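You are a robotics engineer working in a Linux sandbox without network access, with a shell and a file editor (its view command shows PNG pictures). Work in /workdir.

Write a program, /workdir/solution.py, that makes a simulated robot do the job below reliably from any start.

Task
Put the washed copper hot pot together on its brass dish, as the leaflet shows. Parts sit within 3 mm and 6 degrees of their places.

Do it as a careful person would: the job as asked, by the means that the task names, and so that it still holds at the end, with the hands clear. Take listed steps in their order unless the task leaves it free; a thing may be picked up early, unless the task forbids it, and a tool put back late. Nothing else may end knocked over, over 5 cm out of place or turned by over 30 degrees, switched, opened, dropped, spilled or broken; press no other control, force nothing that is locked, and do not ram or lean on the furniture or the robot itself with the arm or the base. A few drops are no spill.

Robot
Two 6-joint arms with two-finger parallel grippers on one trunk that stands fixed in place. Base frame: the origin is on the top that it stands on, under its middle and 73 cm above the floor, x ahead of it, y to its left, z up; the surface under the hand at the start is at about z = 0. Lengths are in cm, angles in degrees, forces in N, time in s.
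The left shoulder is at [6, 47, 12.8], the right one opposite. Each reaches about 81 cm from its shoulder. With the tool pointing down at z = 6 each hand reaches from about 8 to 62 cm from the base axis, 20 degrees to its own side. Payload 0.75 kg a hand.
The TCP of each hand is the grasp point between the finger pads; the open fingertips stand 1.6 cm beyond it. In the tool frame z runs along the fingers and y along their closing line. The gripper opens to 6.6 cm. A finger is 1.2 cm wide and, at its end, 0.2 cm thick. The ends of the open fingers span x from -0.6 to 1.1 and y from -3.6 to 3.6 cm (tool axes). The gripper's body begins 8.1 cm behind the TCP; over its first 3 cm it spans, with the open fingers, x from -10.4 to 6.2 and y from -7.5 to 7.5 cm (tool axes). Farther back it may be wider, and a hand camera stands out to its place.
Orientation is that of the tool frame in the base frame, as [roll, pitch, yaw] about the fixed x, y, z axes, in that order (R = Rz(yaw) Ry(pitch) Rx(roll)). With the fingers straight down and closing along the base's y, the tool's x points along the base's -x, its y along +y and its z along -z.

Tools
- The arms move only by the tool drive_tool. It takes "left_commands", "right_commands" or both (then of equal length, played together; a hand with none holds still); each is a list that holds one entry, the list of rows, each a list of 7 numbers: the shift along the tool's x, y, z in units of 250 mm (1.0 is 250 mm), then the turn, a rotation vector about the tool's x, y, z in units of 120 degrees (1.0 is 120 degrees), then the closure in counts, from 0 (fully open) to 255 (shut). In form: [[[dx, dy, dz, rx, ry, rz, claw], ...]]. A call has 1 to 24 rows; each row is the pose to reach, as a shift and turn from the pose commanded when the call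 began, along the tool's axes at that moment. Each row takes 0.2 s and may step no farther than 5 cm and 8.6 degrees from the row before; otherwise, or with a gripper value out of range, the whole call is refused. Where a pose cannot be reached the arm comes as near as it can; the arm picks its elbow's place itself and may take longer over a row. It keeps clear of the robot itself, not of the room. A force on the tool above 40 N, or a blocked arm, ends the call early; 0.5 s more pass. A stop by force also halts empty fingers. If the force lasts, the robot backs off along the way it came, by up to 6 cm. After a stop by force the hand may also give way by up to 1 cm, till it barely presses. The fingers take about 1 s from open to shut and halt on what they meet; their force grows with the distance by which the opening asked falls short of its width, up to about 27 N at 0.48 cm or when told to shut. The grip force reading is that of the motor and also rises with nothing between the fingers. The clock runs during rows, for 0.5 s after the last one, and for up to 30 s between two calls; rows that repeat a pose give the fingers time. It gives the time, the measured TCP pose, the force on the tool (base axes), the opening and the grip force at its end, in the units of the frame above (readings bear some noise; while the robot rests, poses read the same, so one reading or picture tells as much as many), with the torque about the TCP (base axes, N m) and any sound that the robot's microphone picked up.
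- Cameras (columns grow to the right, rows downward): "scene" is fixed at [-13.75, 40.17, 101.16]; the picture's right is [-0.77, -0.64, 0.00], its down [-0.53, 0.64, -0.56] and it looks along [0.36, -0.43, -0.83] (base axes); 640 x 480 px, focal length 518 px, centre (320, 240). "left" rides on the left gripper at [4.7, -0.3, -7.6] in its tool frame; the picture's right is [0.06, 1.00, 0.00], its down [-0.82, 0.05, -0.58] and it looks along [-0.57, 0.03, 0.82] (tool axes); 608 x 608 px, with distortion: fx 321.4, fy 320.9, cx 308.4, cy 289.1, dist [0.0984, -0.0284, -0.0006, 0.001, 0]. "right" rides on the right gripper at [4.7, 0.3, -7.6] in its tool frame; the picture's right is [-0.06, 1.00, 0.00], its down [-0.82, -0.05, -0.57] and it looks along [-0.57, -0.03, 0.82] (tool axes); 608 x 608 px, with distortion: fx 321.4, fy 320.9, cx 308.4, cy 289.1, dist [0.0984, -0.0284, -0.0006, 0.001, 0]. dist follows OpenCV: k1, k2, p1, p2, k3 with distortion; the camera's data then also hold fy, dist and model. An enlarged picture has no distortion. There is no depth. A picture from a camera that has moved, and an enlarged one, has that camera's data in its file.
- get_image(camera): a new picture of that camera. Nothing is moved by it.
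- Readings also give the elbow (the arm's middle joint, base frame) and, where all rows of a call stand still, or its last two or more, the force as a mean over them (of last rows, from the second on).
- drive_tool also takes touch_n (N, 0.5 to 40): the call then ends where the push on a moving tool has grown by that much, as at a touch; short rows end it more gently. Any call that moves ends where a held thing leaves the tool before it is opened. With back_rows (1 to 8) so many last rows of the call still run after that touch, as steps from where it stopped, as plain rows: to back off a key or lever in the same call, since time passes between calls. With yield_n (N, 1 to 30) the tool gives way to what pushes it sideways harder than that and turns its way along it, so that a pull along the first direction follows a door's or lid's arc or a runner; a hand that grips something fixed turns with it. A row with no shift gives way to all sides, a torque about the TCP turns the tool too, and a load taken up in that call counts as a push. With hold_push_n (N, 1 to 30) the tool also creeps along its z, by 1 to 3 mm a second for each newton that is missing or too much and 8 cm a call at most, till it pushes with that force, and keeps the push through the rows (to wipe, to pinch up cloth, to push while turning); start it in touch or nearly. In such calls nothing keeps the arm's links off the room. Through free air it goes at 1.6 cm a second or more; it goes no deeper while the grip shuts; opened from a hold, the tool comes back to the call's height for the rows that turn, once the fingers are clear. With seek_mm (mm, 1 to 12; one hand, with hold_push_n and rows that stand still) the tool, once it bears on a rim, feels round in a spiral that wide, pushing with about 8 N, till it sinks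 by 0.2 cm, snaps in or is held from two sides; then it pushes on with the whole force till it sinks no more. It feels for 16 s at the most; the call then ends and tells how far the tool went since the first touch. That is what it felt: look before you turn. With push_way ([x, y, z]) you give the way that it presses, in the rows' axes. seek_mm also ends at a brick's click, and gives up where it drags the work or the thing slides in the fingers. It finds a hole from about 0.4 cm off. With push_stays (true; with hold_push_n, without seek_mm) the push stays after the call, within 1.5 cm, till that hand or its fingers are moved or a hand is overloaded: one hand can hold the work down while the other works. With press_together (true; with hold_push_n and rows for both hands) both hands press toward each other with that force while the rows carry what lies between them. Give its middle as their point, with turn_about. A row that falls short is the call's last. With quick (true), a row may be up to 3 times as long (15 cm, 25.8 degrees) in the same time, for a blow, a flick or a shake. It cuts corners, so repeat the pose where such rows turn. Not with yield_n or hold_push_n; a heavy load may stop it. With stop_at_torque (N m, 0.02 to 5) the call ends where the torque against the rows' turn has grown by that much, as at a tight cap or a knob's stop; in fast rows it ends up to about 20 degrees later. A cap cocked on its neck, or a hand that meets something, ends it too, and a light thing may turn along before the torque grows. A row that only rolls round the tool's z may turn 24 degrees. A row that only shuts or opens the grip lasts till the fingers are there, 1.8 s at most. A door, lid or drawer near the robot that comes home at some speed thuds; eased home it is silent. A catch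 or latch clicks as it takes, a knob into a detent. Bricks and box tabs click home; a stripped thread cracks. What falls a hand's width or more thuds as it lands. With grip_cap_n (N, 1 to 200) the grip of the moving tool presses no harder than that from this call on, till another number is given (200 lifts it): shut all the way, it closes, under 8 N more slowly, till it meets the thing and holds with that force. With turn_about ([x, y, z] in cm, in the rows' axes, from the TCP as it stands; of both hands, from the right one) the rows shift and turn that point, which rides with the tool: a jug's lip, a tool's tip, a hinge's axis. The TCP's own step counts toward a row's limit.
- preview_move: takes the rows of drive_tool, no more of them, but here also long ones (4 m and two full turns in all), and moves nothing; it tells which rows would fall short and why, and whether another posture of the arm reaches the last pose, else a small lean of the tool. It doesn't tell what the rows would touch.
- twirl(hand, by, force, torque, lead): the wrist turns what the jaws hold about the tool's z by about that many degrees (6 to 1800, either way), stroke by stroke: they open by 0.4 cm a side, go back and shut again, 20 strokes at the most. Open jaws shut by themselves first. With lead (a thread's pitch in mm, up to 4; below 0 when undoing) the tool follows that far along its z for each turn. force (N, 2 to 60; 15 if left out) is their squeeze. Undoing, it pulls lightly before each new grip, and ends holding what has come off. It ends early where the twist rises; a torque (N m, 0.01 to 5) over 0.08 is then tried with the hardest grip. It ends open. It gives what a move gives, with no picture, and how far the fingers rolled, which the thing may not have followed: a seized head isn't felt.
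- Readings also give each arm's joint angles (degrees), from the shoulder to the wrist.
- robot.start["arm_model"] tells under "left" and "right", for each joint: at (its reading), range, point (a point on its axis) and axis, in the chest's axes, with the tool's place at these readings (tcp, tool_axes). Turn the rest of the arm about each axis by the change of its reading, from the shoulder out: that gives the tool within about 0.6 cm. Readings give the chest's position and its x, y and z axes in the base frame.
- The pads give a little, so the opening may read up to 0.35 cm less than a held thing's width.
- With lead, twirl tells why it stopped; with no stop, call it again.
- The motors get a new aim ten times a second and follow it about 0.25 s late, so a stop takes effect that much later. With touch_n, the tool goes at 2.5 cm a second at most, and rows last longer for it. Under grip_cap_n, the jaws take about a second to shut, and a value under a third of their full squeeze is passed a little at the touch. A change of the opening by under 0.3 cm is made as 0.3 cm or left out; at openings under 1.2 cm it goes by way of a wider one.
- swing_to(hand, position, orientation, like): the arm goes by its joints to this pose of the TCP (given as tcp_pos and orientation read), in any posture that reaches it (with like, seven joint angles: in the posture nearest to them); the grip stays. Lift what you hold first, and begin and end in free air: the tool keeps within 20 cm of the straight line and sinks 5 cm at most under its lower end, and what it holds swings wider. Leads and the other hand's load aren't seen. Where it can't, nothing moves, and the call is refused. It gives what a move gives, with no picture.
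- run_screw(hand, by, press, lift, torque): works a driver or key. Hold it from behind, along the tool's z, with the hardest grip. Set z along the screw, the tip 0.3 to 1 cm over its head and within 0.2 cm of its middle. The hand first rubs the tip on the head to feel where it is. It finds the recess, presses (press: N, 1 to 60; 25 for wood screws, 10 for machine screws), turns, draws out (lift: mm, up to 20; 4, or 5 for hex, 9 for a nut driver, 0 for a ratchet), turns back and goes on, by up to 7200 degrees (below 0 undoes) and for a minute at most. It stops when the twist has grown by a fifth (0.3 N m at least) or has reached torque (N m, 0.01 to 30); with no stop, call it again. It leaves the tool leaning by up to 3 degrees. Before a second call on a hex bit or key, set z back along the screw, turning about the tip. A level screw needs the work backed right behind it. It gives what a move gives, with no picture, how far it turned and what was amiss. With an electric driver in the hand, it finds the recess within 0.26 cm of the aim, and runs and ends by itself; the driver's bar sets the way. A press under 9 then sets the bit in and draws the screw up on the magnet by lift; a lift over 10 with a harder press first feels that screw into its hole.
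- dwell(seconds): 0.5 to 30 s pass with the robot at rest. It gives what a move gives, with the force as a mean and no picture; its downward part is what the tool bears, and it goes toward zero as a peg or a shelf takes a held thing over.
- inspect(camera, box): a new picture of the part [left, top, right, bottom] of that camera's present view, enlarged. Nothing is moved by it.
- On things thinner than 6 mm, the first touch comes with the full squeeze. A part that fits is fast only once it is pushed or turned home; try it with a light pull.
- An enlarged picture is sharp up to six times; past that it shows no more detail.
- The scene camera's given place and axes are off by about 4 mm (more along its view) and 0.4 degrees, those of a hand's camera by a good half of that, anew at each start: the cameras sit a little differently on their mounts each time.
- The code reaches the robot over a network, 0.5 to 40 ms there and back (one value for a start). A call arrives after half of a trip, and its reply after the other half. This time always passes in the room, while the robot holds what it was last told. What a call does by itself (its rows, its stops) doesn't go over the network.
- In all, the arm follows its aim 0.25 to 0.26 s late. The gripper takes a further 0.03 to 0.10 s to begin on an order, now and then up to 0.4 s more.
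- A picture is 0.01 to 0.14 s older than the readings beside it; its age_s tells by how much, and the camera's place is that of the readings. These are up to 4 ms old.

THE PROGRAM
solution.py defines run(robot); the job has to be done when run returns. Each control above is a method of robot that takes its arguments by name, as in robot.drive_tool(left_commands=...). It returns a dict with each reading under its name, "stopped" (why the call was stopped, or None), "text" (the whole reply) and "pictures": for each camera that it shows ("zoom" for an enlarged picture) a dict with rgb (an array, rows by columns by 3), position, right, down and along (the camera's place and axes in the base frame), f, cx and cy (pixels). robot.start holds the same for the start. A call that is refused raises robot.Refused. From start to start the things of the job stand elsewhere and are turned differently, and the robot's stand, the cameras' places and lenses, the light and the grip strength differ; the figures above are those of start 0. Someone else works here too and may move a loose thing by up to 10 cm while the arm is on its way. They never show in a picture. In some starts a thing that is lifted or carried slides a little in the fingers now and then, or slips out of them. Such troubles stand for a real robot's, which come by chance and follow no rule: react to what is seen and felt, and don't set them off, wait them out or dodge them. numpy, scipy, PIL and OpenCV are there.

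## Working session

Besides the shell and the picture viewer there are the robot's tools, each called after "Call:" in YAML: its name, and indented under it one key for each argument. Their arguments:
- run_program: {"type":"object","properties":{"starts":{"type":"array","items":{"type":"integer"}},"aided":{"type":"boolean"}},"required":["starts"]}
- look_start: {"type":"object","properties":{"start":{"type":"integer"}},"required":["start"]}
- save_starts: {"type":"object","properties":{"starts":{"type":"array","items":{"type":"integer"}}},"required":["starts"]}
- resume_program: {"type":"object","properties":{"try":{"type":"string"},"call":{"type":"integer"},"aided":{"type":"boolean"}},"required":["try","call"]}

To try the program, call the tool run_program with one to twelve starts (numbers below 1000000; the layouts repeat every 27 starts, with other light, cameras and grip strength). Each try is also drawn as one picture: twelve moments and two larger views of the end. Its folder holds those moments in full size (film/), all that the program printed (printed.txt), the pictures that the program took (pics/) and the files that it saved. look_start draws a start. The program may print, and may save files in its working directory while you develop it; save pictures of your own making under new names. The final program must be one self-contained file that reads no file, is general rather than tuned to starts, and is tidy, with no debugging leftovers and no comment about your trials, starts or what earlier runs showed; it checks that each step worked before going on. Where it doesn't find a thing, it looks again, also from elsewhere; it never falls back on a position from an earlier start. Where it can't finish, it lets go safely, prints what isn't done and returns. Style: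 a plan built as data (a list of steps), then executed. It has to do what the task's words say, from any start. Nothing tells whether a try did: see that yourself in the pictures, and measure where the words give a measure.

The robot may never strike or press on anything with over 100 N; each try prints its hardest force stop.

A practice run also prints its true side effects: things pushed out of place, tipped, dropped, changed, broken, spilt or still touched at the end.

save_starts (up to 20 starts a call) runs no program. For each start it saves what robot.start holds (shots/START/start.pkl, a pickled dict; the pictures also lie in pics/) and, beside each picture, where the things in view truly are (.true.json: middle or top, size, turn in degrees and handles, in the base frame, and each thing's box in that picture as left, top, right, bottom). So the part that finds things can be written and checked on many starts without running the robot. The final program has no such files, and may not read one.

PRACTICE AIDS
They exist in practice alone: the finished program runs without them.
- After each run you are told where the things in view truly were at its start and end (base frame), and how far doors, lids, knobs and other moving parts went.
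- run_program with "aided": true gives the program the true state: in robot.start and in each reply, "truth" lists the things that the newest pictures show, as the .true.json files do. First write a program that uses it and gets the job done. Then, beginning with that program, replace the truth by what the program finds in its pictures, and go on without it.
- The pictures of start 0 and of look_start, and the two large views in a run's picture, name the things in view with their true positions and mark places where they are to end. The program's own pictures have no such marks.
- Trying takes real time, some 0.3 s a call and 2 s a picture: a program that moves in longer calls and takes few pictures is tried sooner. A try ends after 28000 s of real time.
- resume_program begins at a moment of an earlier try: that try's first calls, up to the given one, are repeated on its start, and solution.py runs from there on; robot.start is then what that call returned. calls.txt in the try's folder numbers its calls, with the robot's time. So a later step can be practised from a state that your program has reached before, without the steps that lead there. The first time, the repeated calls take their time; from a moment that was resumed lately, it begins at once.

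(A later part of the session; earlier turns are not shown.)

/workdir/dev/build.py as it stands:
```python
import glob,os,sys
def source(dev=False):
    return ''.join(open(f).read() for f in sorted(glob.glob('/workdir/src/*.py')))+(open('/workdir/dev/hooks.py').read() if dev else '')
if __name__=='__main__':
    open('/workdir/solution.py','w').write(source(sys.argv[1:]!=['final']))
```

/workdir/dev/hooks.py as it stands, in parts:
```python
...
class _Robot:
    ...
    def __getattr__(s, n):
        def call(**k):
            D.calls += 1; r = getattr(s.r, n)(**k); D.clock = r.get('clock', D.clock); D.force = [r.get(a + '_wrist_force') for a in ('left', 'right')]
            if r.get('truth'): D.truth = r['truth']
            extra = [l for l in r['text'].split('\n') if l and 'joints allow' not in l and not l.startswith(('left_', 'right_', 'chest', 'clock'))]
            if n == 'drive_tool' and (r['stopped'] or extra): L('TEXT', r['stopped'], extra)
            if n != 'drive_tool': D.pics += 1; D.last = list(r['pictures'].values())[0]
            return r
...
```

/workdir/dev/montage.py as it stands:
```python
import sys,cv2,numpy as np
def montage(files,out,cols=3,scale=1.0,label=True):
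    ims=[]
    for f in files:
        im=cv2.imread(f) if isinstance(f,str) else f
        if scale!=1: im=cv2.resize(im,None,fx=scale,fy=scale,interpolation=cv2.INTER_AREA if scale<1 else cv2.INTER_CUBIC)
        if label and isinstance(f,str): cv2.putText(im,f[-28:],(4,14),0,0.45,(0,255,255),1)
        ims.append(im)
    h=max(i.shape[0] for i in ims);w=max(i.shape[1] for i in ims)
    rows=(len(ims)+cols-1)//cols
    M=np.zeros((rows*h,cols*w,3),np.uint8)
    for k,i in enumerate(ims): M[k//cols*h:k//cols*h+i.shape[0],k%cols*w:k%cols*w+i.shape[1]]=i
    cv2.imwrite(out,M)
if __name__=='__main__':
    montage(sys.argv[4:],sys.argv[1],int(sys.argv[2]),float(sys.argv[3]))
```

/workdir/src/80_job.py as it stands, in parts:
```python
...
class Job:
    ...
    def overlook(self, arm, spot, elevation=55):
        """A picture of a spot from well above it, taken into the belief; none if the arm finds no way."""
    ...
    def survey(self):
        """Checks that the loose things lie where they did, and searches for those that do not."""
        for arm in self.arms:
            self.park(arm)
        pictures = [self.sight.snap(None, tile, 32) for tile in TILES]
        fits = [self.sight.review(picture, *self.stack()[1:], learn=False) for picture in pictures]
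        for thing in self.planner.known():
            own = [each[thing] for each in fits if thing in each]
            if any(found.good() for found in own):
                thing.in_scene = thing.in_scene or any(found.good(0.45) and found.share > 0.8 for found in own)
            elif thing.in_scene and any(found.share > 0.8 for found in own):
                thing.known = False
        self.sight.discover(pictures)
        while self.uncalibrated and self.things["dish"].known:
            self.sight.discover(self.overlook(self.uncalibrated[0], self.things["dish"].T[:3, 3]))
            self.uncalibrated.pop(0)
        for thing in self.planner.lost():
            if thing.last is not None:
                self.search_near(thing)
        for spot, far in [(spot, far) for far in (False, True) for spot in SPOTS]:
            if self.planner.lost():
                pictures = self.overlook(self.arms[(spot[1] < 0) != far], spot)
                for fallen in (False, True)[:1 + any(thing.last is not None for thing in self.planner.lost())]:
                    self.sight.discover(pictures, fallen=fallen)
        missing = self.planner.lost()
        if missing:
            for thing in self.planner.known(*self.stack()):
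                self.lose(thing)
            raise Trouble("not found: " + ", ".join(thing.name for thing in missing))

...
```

```bash
cd /workdir && sed -i 's/self.arms\[(spot\[1\] < 0) != far\]/self.arms[int(spot[1] < 0) ^ far]/' src/80_job.py && python3 dev/build.py; grep -v "fit .* OK\|route" runs/017_start200/log.txt | head -24 | cut -c1-200
cat > dev/sum.sh <<'E'
#!/bin/bash
# brief view of runs
for d in "$@"; do echo "== $d"; grep "TROUBLE\|SETDOWN\|overlook.*lost \['\|Error\|TEXT" $d/log.txt | cut -c1-170; done
E
chmod +x dev/sum.sh
```

```text
[0] SURVEY
[6]    match dish 0.6 False [(0.67, [30.0, 3.0, 0.0])]
[6]    match dish 0.6 False [(0.68, [30.0, 4.0, 1.0])]
[6]    match dish 0.6 False [(0.68, [30.0, 4.0, 1.0])]
[6]    match lid 0.6 False [(0.42, [46.0, -28.0, 1.0])]
[6]    match lid 0.6 False [(0.75, [25.0, 38.0, 1.0])]
[6]    match lid 0.6 False [(0.74, [25.0, 38.0, 1.0]), (0.58, [48.0, 42.0, 1.0]), (0.75, [25.0, 38.0, 1.0]), (0.58, [48.0, 42.0, 1.0]), (0.58, [48.0, 42.0, 1.0])]
[6]    match pot 0.6 False [(0.56, [44.0, -26.0, 1.0])]
[6]    match pot 0.6 False [(0.54, [44.0, -25.0, 1.0])]
[6]  ADOPT lid 1 scene [22.95 41.32  2.31] tilt 1
[6]  ADOPT dish scene [29.35  4.98  1.75] tilt 0
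[6]  ADOPT lid 2 scene [48.07 38.76  2.27] tilt 1
[6]    fit s pot BAD 0.12/374/0.7 step [-0.4   1.06  0.07] [ 0.2  1.4 -0.5] chi 0.7 sd 6.59
[6]  ADOPT pot scene [ 43.65 -25.55   5.66] tilt 1
[6]    match damper 0.6 False [(0.54, [26.0, -34.0, 1.0])]
[6]    match damper 0.6 False [(0.56, [27.0, -35.0, 0.0]), (0.35, [29.0, 5.0, 1.0]), (0.47, [26.0, -33.0, 1.0])]
[6]    match damper 0.6 False [(0.5, [26.0, -34.0, 1.0]), (0.44, [29.0, 6.0, 1.0])]
[6]    match pan 0.6 False [(0.75, [21.0, 26.0, 0.0])]
[6]    match pan 0.6 False [(0.7, [21.0, 27.0, 1.0])]
[6]    match pedestal 0.6 False [(0.66, [38.0, 27.0, 1.0])]
[6]    match pedestal 0.6 False [(0.64, [38.0, 27.0, 1.0]), (0.6, [39.0, 26.0, 0.0])]
[6]  ADOPT pan scene [20.85 26.04  1.45] tilt 1
[6]  ADOPT pedestal scene [37.96 26.91  4.29] tilt 1
[6]  ADOPT damper scene [ 26.84 -35.41   1.87] tilt 2
```

Call:
run_program:
  starts: [200,201,202,203]

```text
start 200: the program ran to its end; ended at 1755 s after 825 calls; force stops 0; side effects: none; picture: runs/018_start200/film.png
truly, at the start (base frame, cm): brass dish middle [29.2, 3.4, 1.7], turned -38.0 degrees; ash pan middle [20.2, 25.8, 2.1], turned 111.0 degrees; charcoal grate middle [25.5, -12.8, 1.6], turned -89.0 degrees; copper pedestal middle [38.1, 25.4, 3.8], turned 127.0 degrees; copper pot middle [42.8, -25.0, 5.8], turned 76.0 degrees; half lid middle [48.0, 37.5, 2.3], turned -177.0 degrees; half lid middle [22.6, 41.4, 2.3], turned 27.0 degrees; chimney pipe middle [15.2, -16.3, 3.7], turned -153.0 degrees; damper middle [26.3, -36.0, 2.4], turned -89.0 degrees; white prep board middle [35.0, 6.4, 0.4], turned -89.0 degrees; hot pot leaflet middle [66.3, 8.1, 13.3], turned -92.0 degrees
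truly, at the end (base frame, cm): brass dish middle [29.3, 3.5, 1.7], turned -38.0 degrees; ash pan middle [29.3, 3.5, 2.7], turned 119.0 degrees; copper pedestal middle [29.3, 3.6, 4.4], turned 91.0 degrees; copper pot middle [29.2, 3.8, 11.6], turned 158.0 degrees; half lid middle [45.1, 23.2, 2.3], turned -45.0 degrees; half lid middle [22.6, 41.4, 2.3], turned 27.0 degrees; chimney pipe middle [15.2, -16.3, 3.7], turned -153.0 degrees; damper middle [26.3, -36.0, 2.4], turned -89.0 degrees
Setback: the lid 1 did not go down into its seat.
Setback: the lid 1 did not go down into its seat.
Setback: the lid 1 did not go down into its seat.
Setback: the lid 1 did not go down into its seat.
Setback: the lid 1 did not go down into its seat.
Setback: the lid 1 did not go down into its seat.
Setback: the lid 1 did not go down into its seat.
Not done: the lid 1 is not on the pot.
Not done: the lid 2 is not on the pot.
Not done: the pipe is not on the pot.
Not done: the damper is not on the pipe.
calls 825 pics 297 wall 1157 cpu 84 clock 1754.7

start 201: the program ran to its end; ended at 491 s after 246 calls; force stops 7, the hardest at 40 N; side effects: none; picture: runs/018_start201/film.png
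truly, at the start (base frame, cm): brass dish middle [40.3, 9.9, 1.7], turned 156.0 degrees; ash pan middle [21.3, 16.0, 2.1], turned -153.0 degrees; charcoal grate middle [22.5, -31.9, 1.6], turned -44.0 degrees; copper pedestal middle [39.2, 27.2, 3.8], turned 1.0 degrees; copper pot middle [38.8, -28.3, 5.8], turned -90.0 degrees; half lid middle [42.1, 47.8, 2.3], turned -49.0 degrees; half lid middle [14.6, 30.5, 2.0], turned 95.0 degrees; chimney pipe middle [19.9, -18.3, 4.1], turned 88.0 degrees; damper middle [16.5, -9.7, 2.1], turned -114.0 degrees; white prep board middle [35.0, 6.6, 0.4], turned -89.0 degrees; hot pot leaflet middle [65.8, 3.9, 13.3], turned -91.0 degrees
truly, at the end (base frame, cm): brass dish middle [40.3, 9.9, 1.7], turned 156.0 degrees; ash pan middle [40.3, 9.8, 2.7], turned -142.0 degrees; charcoal grate middle [40.3, 9.8, 4.1], turned 25.0 degrees; copper pedestal middle [40.3, 9.8, 4.4], turned 25.0 degrees; copper pot middle [34.2, -8.3, 5.8], turned -76.0 degrees; half lid middle [42.1, 47.8, 2.3], turned -49.0 degrees; half lid middle [14.6, 30.5, 2.0], turned 95.0 degrees; chimney pipe middle [19.9, -18.3, 4.1], turned 88.0 degrees; damper middle [16.5, -9.7, 2.1], turned -114.0 degrees
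Setback: the right arm stopped: stopped in row 4 (right hand): the force on the tool passed its limit at 40 N (the readings are from after the stop); the commanded pose is now the measured one.
Setback: the right arm stopped: stopped in row 6 (right hand): the force on the tool passed its limit at 40 N (the readings are from after the stop); the commanded pose is now the measured one.
Setback: the right arm stopped: stopped in row 3 (right hand): the force on the tool passed its limit at 40 N (the readings are from after the stop); the commanded pose is now the measured one.
Setback: the right arm stopped: stopped in row 4 (right hand): the force on the tool passed its limit at 40 N (the readings are from after the stop); the commanded pose is now the measured one.
Setback: the left arm stopped: stopped in row 3 (left hand): the force on the tool passed its limit at 40 N (the readings are from after the stop); the commanded pose is now the measured one.
Setback: the left arm stopped: stopped in row 3 (left hand): the force on the tool passed its limit at 40 N (the readings are from after the stop); the commanded pose is now the measured one.
Setback: the left arm stopped: stopped in row 5 (left hand): the force on the tool passed its limit at 40 N (the readings are from after the stop); the commanded pose is now the measured one.
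Not done: the pot is not on the pedestal.
Not done: the lid 1 is not on the pot.
Not done: the lid 2 is not on the pot.
Not done: the pipe is not on the pot.
Not done: the damper is not on the pipe.
calls 246 pics 71 wall 278 cpu 30 clock 491.2

start 202: the program ran to its end; ended at 749 s after 383 calls; force stops 0; side effects: none; picture: runs/018_start202/film.png
truly, at the start (base frame, cm): brass dish middle [35.4, -7.7, 1.7], turned -144.0 degrees; ash pan middle [19.0, 13.0, 2.1], turned -5.0 degrees; charcoal grate middle [15.2, 2.4, 0.8], turned 82.0 degrees; copper pedestal middle [36.4, 12.2, 3.8], turned 32.0 degrees; copper pot middle [42.7, -33.1, 5.8], turned 178.0 degrees; half lid middle [51.0, 31.7, 2.3], turned -125.0 degrees; half lid middle [18.4, 32.9, 2.3], turned 47.0 degrees; chimney pipe middle [16.3, -35.3, 3.9], turned -111.0 degrees; damper middle [25.2, -33.4, 2.4], turned -16.0 degrees; white prep board middle [35.3, -4.4, 0.4], turned -91.0 degrees; hot pot leaflet middle [65.9, -0.6, 13.3], turned -90.0 degrees
truly, at the end (base frame, cm): brass dish middle [35.4, -7.7, 1.7], turned -144.0 degrees; ash pan middle [35.5, -7.6, 2.7], turned -85.0 degrees; copper pedestal middle [35.5, -7.7, 4.4], turned -13.0 degrees; copper pot middle [35.6, -7.7, 11.6], turned 133.0 degrees; half lid middle [32.3, -10.6, 13.3], turned 133.0 degrees; half lid middle [38.8, -4.8, 13.3], turned -47.0 degrees; chimney pipe middle [35.7, -7.7, 17.7], turned 114.0 degrees; damper middle [35.7, -7.8, 21.8], turned -93.0 degrees
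Setback: the pot is not where it was.
Setback: the lid 2 left the fingers.
Setback: the right arm stopped: a pose was out of reach.
The hot pot stands assembled on its dish.
calls 383 pics 136 wall 413 cpu 49 clock 749.3

start 203: the program ran to its end; ended at 897 s after 450 calls; force stops 0; side effects: none; picture: runs/018_start203/film.png
truly, at the start (base frame, cm): brass dish middle [44.6, -3.3, 1.7], turned 170.0 degrees; ash pan middle [25.5, -1.7, 2.1], turned 64.0 degrees; charcoal grate middle [28.2, -21.3, 1.6], turned -157.0 degrees; copper pedestal middle [47.3, 18.7, 3.8], turned 176.0 degrees; copper pot middle [41.7, -37.9, 5.8], turned 174.0 degrees; half lid middle [44.5, 36.8, 2.3], turned 50.0 degrees; half lid middle [23.8, 35.4, 2.3], turned -81.0 degrees; chimney pipe middle [18.8, -31.3, 4.1], turned 123.0 degrees; damper middle [16.8, -15.9, 2.1], turned -127.0 degrees; white prep board middle [35.5, -1.0, 0.4], turned -90.0 degrees; hot pot leaflet middle [66.9, -0.8, 13.3], turned -91.0 degrees
truly, at the end (base frame, cm): brass dish middle [44.7, -3.2, 1.7], turned 170.0 degrees; copper pedestal middle [44.7, -3.3, 4.4], turned -161.0 degrees; copper pot middle [44.6, -3.3, 11.6], turned 127.0 degrees; half lid middle [41.0, -5.9, 13.3], turned 126.0 degrees; half lid middle [48.2, -0.7, 13.3], turned -53.0 degrees; chimney pipe middle [44.7, -3.3, 17.7], turned 22.0 degrees; damper middle [44.7, -3.3, 21.8], turned 100.0 degrees
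Setback: the pot cannot be brought to its seat in this grip.
Setback: the lid 1 left the fingers.
The hot pot stands assembled on its dish.
calls 450 pics 146 wall 501 cpu 49 clock 896.8
```

```bash
cd /workdir; dev/sum.sh runs/018*
```

```text
== runs/018_start200
[6]  overlook left [29.25  4.36  0.8 ] lost ['grate', 'pipe']
[8]  overlook right [29.38  4.55  0.81] lost ['grate', 'pipe']
[11]  overlook left [30. 38.  0.] lost ['grate', 'pipe']
[14]  overlook right [ 30. -38.   0.] lost ['grate', 'pipe']
[17]  overlook left [22. 10.  0.] lost ['grate', 'pipe']
[20]  overlook right [ 22. -10.   0.] lost ['pipe']
[254] TROUBLE in place the lid 1 did not go down into its seat
[255] SETDOWN [42.4  24.83  0.8 ]
[339] TROUBLE in place the lid 1 did not go down into its seat
[340] SETDOWN [33.43 26.5   0.8 ]
[427] TROUBLE in place the lid 1 did not go down into its seat
[428] SETDOWN [41.1 25.   0.8]
[538] TROUBLE in place the lid 1 did not go down into its seat
[539] SETDOWN [39.6  24.33  0.8 ]
[626] TROUBLE in place the lid 1 did not go down into its seat
[627] SETDOWN [31.6  28.33  0.8 ]
[708] TROUBLE in place the lid 1 did not go down into its seat
[709] SETDOWN [40.77 17.5   0.8 ]
[812] TROUBLE in place the lid 1 did not go down into its seat
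[813] SETDOWN [41.57 20.46  0.8 ]
== runs/018_start201
[6]  overlook left [39.77  9.65  0.8 ] lost ['grate']
[8]  overlook right [39.73 10.04  0.8 ] lost ['grate']
[12]  overlook left [30. 38.  0.] lost ['grate']
[16]  overlook right [ 30. -38.   0.] lost ['grate']
[166] TEXT stopped in row 4 (right hand): the force on the tool passed its limit at 40 N (the readings are from after the stop); the commanded pose is now the measured on
[166] TROUBLE in glide the right arm stopped: stopped in row 4 (right hand): the force on the tool passed its limit at 40 N (the readings are from after the stop); the co
[167] TEXT None ['stops so far: 1, the hardest at 40 N']
[168] TEXT None ['stops so far: 1, the hardest at 40 N']
[169] TEXT None ['stops so far: 1, the hardest at 40 N']
[169] SETDOWN [34.24 -8.    0.8 ]
[170] TEXT stopped in row 6 (right hand): the force on the tool passed its limit at 40 N (the readings are from after the stop); the commanded pose is now the measured on
[170] TROUBLE in set_down the right arm stopped: stopped in row 6 (right hand): the force on the tool passed its limit at 40 N (the readings are from after the stop); the
[171] TEXT None ['stops so far: 2, the hardest at 40 N']
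[172] TEXT None ['stops so far: 2, the hardest at 40 N']
[173] TEXT None ['stops so far: 2, the hardest at 40 N']
[173] SETDOWN [42.24 -8.    0.8 ]
[174] TEXT stopped in row 3 (right hand): the force on the tool passed its limit at 40 N (the readings are from after the stop); the commanded pose is now the measured on
[174] TROUBLE in set_down the right arm stopped: stopped in row 3 (right hand): the force on the tool passed its limit at 40 N (the readings are from after the stop); the
[175] TEXT None ['stops so far: 3, the hardest at 40 N']
[176] TEXT None ['stops so far: 3, the hardest at 40 N']
[177] TEXT None ['stops so far: 3, the hardest at 40 N']
[177] SETDOWN [30.24 -8.    0.8 ]
[178] TEXT stopped in row 4 (right hand): the force on the tool passed its limit at 40 N (the readings are from after the stop); the commanded pose is now the measured on
[178] TROUBLE in set_down the right arm stopped: stopped in row 4 (right hand): the force on the tool passed its limit at 40 N (the readings are from after the stop); the
[179] TEXT None ['stops so far: 4, the hardest at 40 N']
[180] TEXT None ['stops so far: 4, the hardest at 40 N']
[181] TEXT None ['stops so far: 4, the hardest at 40 N']
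[181] SETDOWN [42.24 -8.    0.8 ]
[182] TEXT None ['stops so far: 4, the hardest at 40 N']
[184] TEXT None ['stops so far: 4, the hardest at 40 N']
[185] TEXT None ['stops so far: 4, the hardest at 40 N']
[186] TEXT None ['stops so far: 4, the hardest at 40 N']
[187] TEXT None ['stops so far: 4, the hardest at 40 N']
[188] TEXT None ['stops so far: 4, the hardest at 40 N']
[189] TEXT None ['stops so far: 4, the hardest at 40 N']
[190] TEXT None ['stops so far: 4, the hardest at 40 N']
[191] TEXT None ['stops so far: 4, the hardest at 40 N']
[196] TEXT None ['stops so far: 4, the hardest at 40 N']
[197] TEXT None ['stops so far: 4, the hardest at 40 N']
[199] TEXT None ['stops so far: 4, the hardest at 40 N']
[200] TEXT None ['stops so far: 4, the hardest at 40 N']
[202] TEXT None ['stops so far: 4, the hardest at 40 N']
[203] TEXT None ['stops so far: 4, the hardest at 40 N']
[204] TEXT None ['stops so far: 4, the hardest at 40 N']
[205] TEXT None ['stops so far: 4, the hardest at 40 N']
[206] TEXT None ['stops so far: 4, the hardest at 40 N']
[207] TEXT None ['stops so far: 4, the hardest at 40 N']
[208] TEXT stopped in row 3 (left hand): the force on the tool passed its limit at 40 N (the readings are from after the stop); the commanded pose is now the measured one
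[208] TROUBLE in glide the left arm stopped: stopped in row 3 (left hand): the force on the tool passed its limit at 40 N (the readings are from after the stop); the comm
[209] TEXT None ['stops so far: 5, the hardest at 40 N']
[209] SETDOWN [38.24 -8.    0.8 ]
[210] TEXT None ['stops so far: 5, the hardest at 40 N']
[212] TEXT None ['stops so far: 5, the hardest at 40 N']
[213] TEXT None ['stops so far: 5, the hardest at 40 N']
[214] TEXT None ['stops so far: 5, the hardest at 40 N']
[215] TEXT None ['stops so far: 5, the hardest at 40 N']
[216] TEXT None ['stops so far: 5, the hardest at 40 N']
[217] TEXT None ['stops so far: 5, the hardest at 40 N']
[222] TEXT None ['stops so far: 5, the hardest at 40 N']
[223] TEXT None ['stops so far: 5, the hardest at 40 N']
[225] TEXT None ['stops so far: 5, the hardest at 40 N']
[226] TEXT None ['stops so far: 5, the hardest at 40 N']
[228] TEXT None ['stops so far: 5, the hardest at 40 N']
[229] TEXT None ['stops so far: 5, the hardest at 40 N']
[230] TEXT None ['stops so far: 5, the hardest at 40 N']
[231] TEXT None ['stops so far: 5, the hardest at 40 N']
[232] TEXT None ['stops so far: 5, the hardest at 40 N']
[233] TEXT None ['stops so far: 5, the hardest at 40 N']
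[234] TEXT stopped in row 3 (left hand): the force on the tool passed its limit at 40 N (the readings are from after the stop); the commanded pose is now the measured one
[234] TROUBLE in place the left arm stopped: stopped in row 3 (left hand): the force on the tool passed its limit at 40 N (the readings are from after the stop); the comm
[235] TEXT None ['stops so far: 6, the hardest at 40 N']
[235] SETDOWN [34.24 -8.    0.8 ]
[236] TEXT stopped in row 5 (left hand): the force on the tool passed its limit at 40 N (the readings are from after the stop); the commanded pose is now the measured one
[236] TROUBLE in set_down the left arm stopped: stopped in row 5 (left hand): the force on the tool passed its limit at 40 N (the readings are from after the stop); the c
[237] TEXT None ['stops so far: 7, the hardest at 40 N']
[237] SETDOWN [34.24 -8.    0.8 ]
[238] TEXT None ['stops so far: 7, the hardest at 40 N']
[240] TEXT None ['stops so far: 7, the hardest at 40 N']
[241] TEXT None ['stops so far: 7, the hardest at 40 N']
[242] TEXT None ['stops so far: 7, the hardest at 40 N']
[243] TEXT None ['stops so far: 7, the hardest at 40 N']
[244] TEXT None ['stops so far: 7, the hardest at 40 N']
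[245] TEXT None ['stops so far: 7, the hardest at 40 N']
[246] TEXT None ['stops so far: 7, the hardest at 40 N']
== runs/018_start202
[7]  overlook left [34.68 -6.62  0.8 ] lost ['lid 1', 'lid 2']
[9]  overlook right [34.8  -6.69  0.8 ] lost ['lid 1', 'lid 2']
[12]  overlook left [30. 38.  0.] lost ['lid 1', 'lid 2']
[142] TROUBLE in pick the pot is not where it was
[242] TEXT stopped in row 5 (left hand): the held thing left the tool; the commanded pose is now the measured one ['stopped in row 5 (left hand): the held thing left the 
[242] TROUBLE in place the lid 2 left the fingers
[252]  overlook left [49.77 31.68  0.  ] lost ['lid 2']
[301] TEXT None ["right hand out of reach, approached as far as the arm can: row 9 (row 9: the arm would meet the robot's body; short by 0.6 cm and 2.0 degrees)"]
[301] TROUBLE in glide the right arm stopped: a pose was out of reach
== runs/018_start203
[7]  overlook left [43.47 -1.72  0.8 ] lost ['lid 2']
[9]  overlook right [43.69 -2.81  0.81] lost ['lid 2']
[12]  overlook left [30. 38.  0.] lost ['lid 2']
[185] TROUBLE in place the pot cannot be brought to its seat in this grip
[188] SETDOWN [ 38.24 -20.     0.8 ]
[250] TEXT stopped in row 7 (left hand): the held thing left the tool; the commanded pose is now the measured one ['stopped in row 7 (left hand): the held thing left the 
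[250] TROUBLE in place the lid 1 left the fingers
```

```bash
cd /workdir; sed -i "s/'chest', 'clock'/'chest', 'clock', 'stops so far', 'stopped in'/" dev/hooks.py; sed -i 's/grep "TROUBLE\\|SETDOWN\\|overlook.*lost \\\[.\\|Error\\|TEXT" $d\/log.txt/grep "TROUBLE\\|SETDOWN\\|Error" $d\/log.txt/' dev/sum.sh; cat dev/sum.sh; grep -v "stops so far\|fit s" runs/018_start201/log.txt | awk -F'[][]' '$2>=146 && $2<=171' | cut -c1-170; echo; grep -v "fit s\|fit . \(dish\|pedestal\)" runs/018_start200/log.txt | awk -F'[][]' '$2>=183 && $2<=212' | cut -c1-150
```

```text
#!/bin/bash
# brief view of runs
for d in "$@"; do echo "== $d"; grep "TROUBLE\|SETDOWN\|Error" $d/log.txt | cut -c1-170; done
[147]   settle 2 calls, off [-0.04 -0.01 -0.1 ] 0.2 sag [ 0.02 -0.09 -0.   -0.55 -0.19  0.56]
[148]    fit r pot OK  0.72/225/0.4 step [ 0.01 -0.08 -0.03] [-0.1 -0.  -0. ] chi 0.4 sd 0.21 0.72 0.72
[148]    fit r dish OK  0.61/254/0.3 step [ 0.08 -0.02 -0.06] [-0.2  0.  -0.1] chi 0.6 sd 0.21
[148]    fit r lid 2 BAD 0.26/18/0.1 step [-0.    0.    0.03] [ 0.1 -0.   0. ] chi 0.2 sd 0.24
[148]    fit r pedestal OK  0.53/141/0.5 step [-0.07  0.02  0.01] [-0.  -0.  -0.1] chi 0.7 sd 0.18
[148]   grip 6.6 -> 6.58
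[148]   settle 0 calls, off [-0.04  0.04 -0.08] 0.2 sag [ 0.02 -0.09 -0.   -0.55 -0.19  0.56]
[149]   glide off [0.06 0.04 0.03] lag-sag [-0.1  -0.09  0.13  0.03  0.06 -0.01]
[149]   settle 0 calls, off [0.06 0.04 0.03] 0.2 sag [ 0.02 -0.09 -0.   -0.55 -0.19  0.56]
[150]   grip 0 -> 4.45
[152]   settle 1 calls, off [-0.26 -0.11 -0.77] 1.4 sag [ 0.02 -0.85 -0.69 -0.15 -0.31  0.24]
[152] PLACE pot right
[152]   route right 33 to [40.63  9.8  18.93] zmax 19.4 q [ 57.  52.  32.   7.  57. -15.]
[154]   route left 26 to [41.23 26.5  19.43] zmax 25.2 q [ -9.  15.  94. -51.  74. 104.]
[156]   grip 6.6 -> 6.55
[157]    fit l pedestal OK  0.46/427/0.7 step [0.12 0.32 0.15] [-0.5 -0.2  0. ] chi 1.8 sd 0.26
[157]    fit l dish OK  0.53/448/0.5 step [-0.1  -0.14 -0.11] [0.4 0.1 0.1] chi 2.1 sd 0.10
[157]    fit l grate OK  0.48/46/0.2 step [0.01 0.   0.02] [-0.1 -0.   0. ] chi 0.5 sd 0.14
[157]    fit l pot OK  0.59/378/0.8 step [-0.04  0.28 -0.19] [ 1.1  0.3 -0.6] chi 1.2 sd 0.30 0.59 0.59
[158]    fit r pot OK  0.66/245/0.5 step [0.02 0.19 0.06] [ 0.1 -0.1  0. ] chi 1.3 sd 0.15
[158]   watch None rel [-0.01  0.16  3.41] tilt 0.6 yaw -0.8 sd [0.06 0.1  0.06] misfit [0.16 3.53]
[163]   settle 5 calls, off [-0.02 -0.12 -0.36] 0.6 sag [-0.09 -2.52  0.18  0.58 -1.12 -0.09]
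[166] TROUBLE in glide the right arm stopped: stopped in row 4 (right hand): the force on the tool passed its limit at 40 N (the readings are from after the stop); the co
[166] RECOVER
[167]   grip 6.55 -> 6.55
[168]   grip 6.6 -> 6.55
[169] SETDOWN [34.24 -8.    0.8 ]
[169]   route right 27 to [34.31 -8.04 12.99] zmax 19.6 q [ 40.  32.  77.  40.  70. -98.]
[170] TROUBLE in set_down the right arm stopped: stopped in row 6 (right hand): the force on the tool passed its limit at 40 N (the readings are from after the stop); the
[170] RECOVER
[171]   grip 6.55 -> 6.55

[183]   settle 1 calls, off [-0.11  0.05 -0.02] 0.2 sag [-0.04 -0.49 -0.18  0.86 -0.12 -0.61]
[184]   glide off [0.   0.07 0.13] lag-sag [-0.06  0.13  0.09 -0.19 -0.22  0.42]
[184]   settle 0 calls, off [0.   0.07 0.13] 0.3 sag [-0.04 -0.49 -0.18  0.86 -0.12 -0.61]
[185]   grip 0 -> 1.68
[187]   settle 1 calls, off [-0.1   0.06 -0.17] 0.5 sag [-0.13 -0.72 -0.17  0.83 -0.38 -0.53]
[187] PLACE lid 1 left
[187]   route left 46 to [31.87 -2.01 21.32] zmax 25.8 q [-60.  39.  45.  -4.  78.   6.]
[190]   route right 23 to [15.83 -5.85 24.66] zmax 27.0 q [ 97.   6.  94. -53.  59.  74.]
[192]   grip 6.6 -> 6.6
[193]    fit r pot OK  0.65/462/0.9 step [-0.4   0.04  0.15] [ 0.  -0.3  0.2] chi 2.0 sd 0.25
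[193]    fit r lid 1 OK  0.70/152/0.8 step [ 0.22  0.26 -0.23] [-0.3 -0.3  0.6] chi 1.4 sd 0.30 0.70 0.72
[194]    fit l pot OK  0.37/40/0.1 step [ 0.16 -0.07  0.04] [-0.1 -0.2 -0.1] chi 1.0 sd 0.17
[194]    fit l lid 1 OK  0.55/107/0.5 step [-0.05 -0.22 -0.08] [ 0.2  0.4 -0.2] chi 1.9 sd 0.14
[194]   watch None rel [-0.14  1.21  7.15] tilt 1.3 yaw 4.7 sd [0.08 0.07 0.05] misfit [1.43 7.34]
[196]   settle 2 calls, off [-0.1  -0.09 -0.27] 0.4 sag [ 0.02 -0.38 -0.22 -0.26 -0.04  0.09]
[199]   settle 2 calls, off [ 0.02 -0.01 -0.11] 0.4 sag [ 0.04 -0.81  0.15 -0.2  -0.29 -0.09]
[200]    fit r pot OK  0.61/359/0.7 step [ 0.02 -0.04 -0.01] [ 0.2 -0.2 -0.1] chi 0.9 sd 0.07
[200]    fit r lid 1 OK  0.72/117/0.6 step [0.1  0.19 0.02] [ 0.7 -1.3  1. ] chi 1.8 sd 0.19 0.72 0.73
[201]    fit l pot OK  0.79/44/0.1 step [0.07 0.14 0.06] [-0.1 -0.1 -0.1] chi 1.6 sd 0.11
[201]    fit l grate BAD 0.04/13/0.1 step [-0.    0.01 -0.01] [ 0.  0. -0.] chi 0.2 sd 0.10
[201]    fit l lid 1 OK  0.54/57/0.3 step [ 0.01 -0.03 -0.  ] [ 0.7 -0.1 -0.7] chi 1.6 sd 0.07
[201]   watch None rel [-0.1  -0.1   1.25] tilt 1.3 yaw 4.7 sd [0.05 0.04 0.04] misfit [0.35 1.44]
[204]   settle 3 calls, off [0.04 0.   0.  ] 0.2 sag [-0.08 -0.64  0.12 -0.15 -0.3  -0.09]
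[205]    fit r pot OK  0.60/367/0.7 step [-0.03 -0.04  0.  ] [ 0.2 -0.2 -0.1] chi 0.9 sd 0.07
[205]    fit r lid 1 OK  0.73/119/0.6 step [ 0.07  0.06 -0.02] [-0.  -0.3  0.3] chi 0.7 sd 0.14 0.73 0.73
[206]    fit l pot OK  0.82/39/0.1 step [0.03 0.03 0.02] [-0.2  0.1 -0. ] chi 0.9 sd 0.08
[206]    fit l lid 1 OK  0.57/57/0.3 step [-0.03 -0.06  0.01] [ 0.3  0.3 -0.5] chi 1.5 sd 0.07
[206]   watch None rel [-0.07  0.02  1.33] tilt 0.2 yaw 4.4 sd [0.05 0.04 0.04] misfit [0.27 1.36]
[207]   glide off [-0.01 -0.16  0.9 ] lag-sag [ 0.16  0.8   0.16 -0.22  0.32 -0.08]
[208]   glide off [-0.06 -0.22  1.24] lag-sag [ 0.27  1.03  0.37 -0.29  0.18  0.21]
[209]   glide off [-0.02 -0.32  1.67] lag-sag [ 0.23  1.32  0.61 -0.1   0.22 -0.12]
[210]    fit r pot OK  0.57/318/0.6 step [-0.03 -0.02 -0.01] [ 0.  -0.1 -0. ] chi 0.7 sd 0.07
[210]    fit r lid 1 OK  0.65/123/0.6 step [0.14 0.35 0.66] [ 8.3 -3.2  0.1] chi 1.9 sd 0.52 0.42 0.65
[211]    fit l pot OK  0.80/38/0.1 step [0.02 0.04 0.04] [-0.2  0.  -0. ] chi 0.7 sd 0.10
[211]    fit l lid 1 OK  0.59/40/0.2 step [-0.11 -0.06  0.03] [-0.1  0.2 -0.3] chi 1.1 sd 0.11
[211]   watch None rel [-0.1   0.12  1.  ] tilt 7.5 yaw 3.5 sd [0.06 0.04 0.05] misfit [0.31 2.11]
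[212]   glide off [-0.08 -0.03 -0.13] lag-sag [ 0.1  -0.02 -0.25 -0.04  0.21  0.05]
[212]   settle 0 calls, off [-0.07 -0.02 -0.13] 0.2 sag [-0.08 -0.64  0.12 -0.15 -0.3  -0.09]
```

```bash
cd /workdir; python3 dev/montage.py dev/m1.png 3 .7 $(ls runs/018_start201/v/016[0-9]* | head -3) $(ls runs/018_start200/v/02[01]*lid* | head -3)
```

```text
ls: cannot access 'runs/018_start201/v/016[0-9]*': No such file or directory
```

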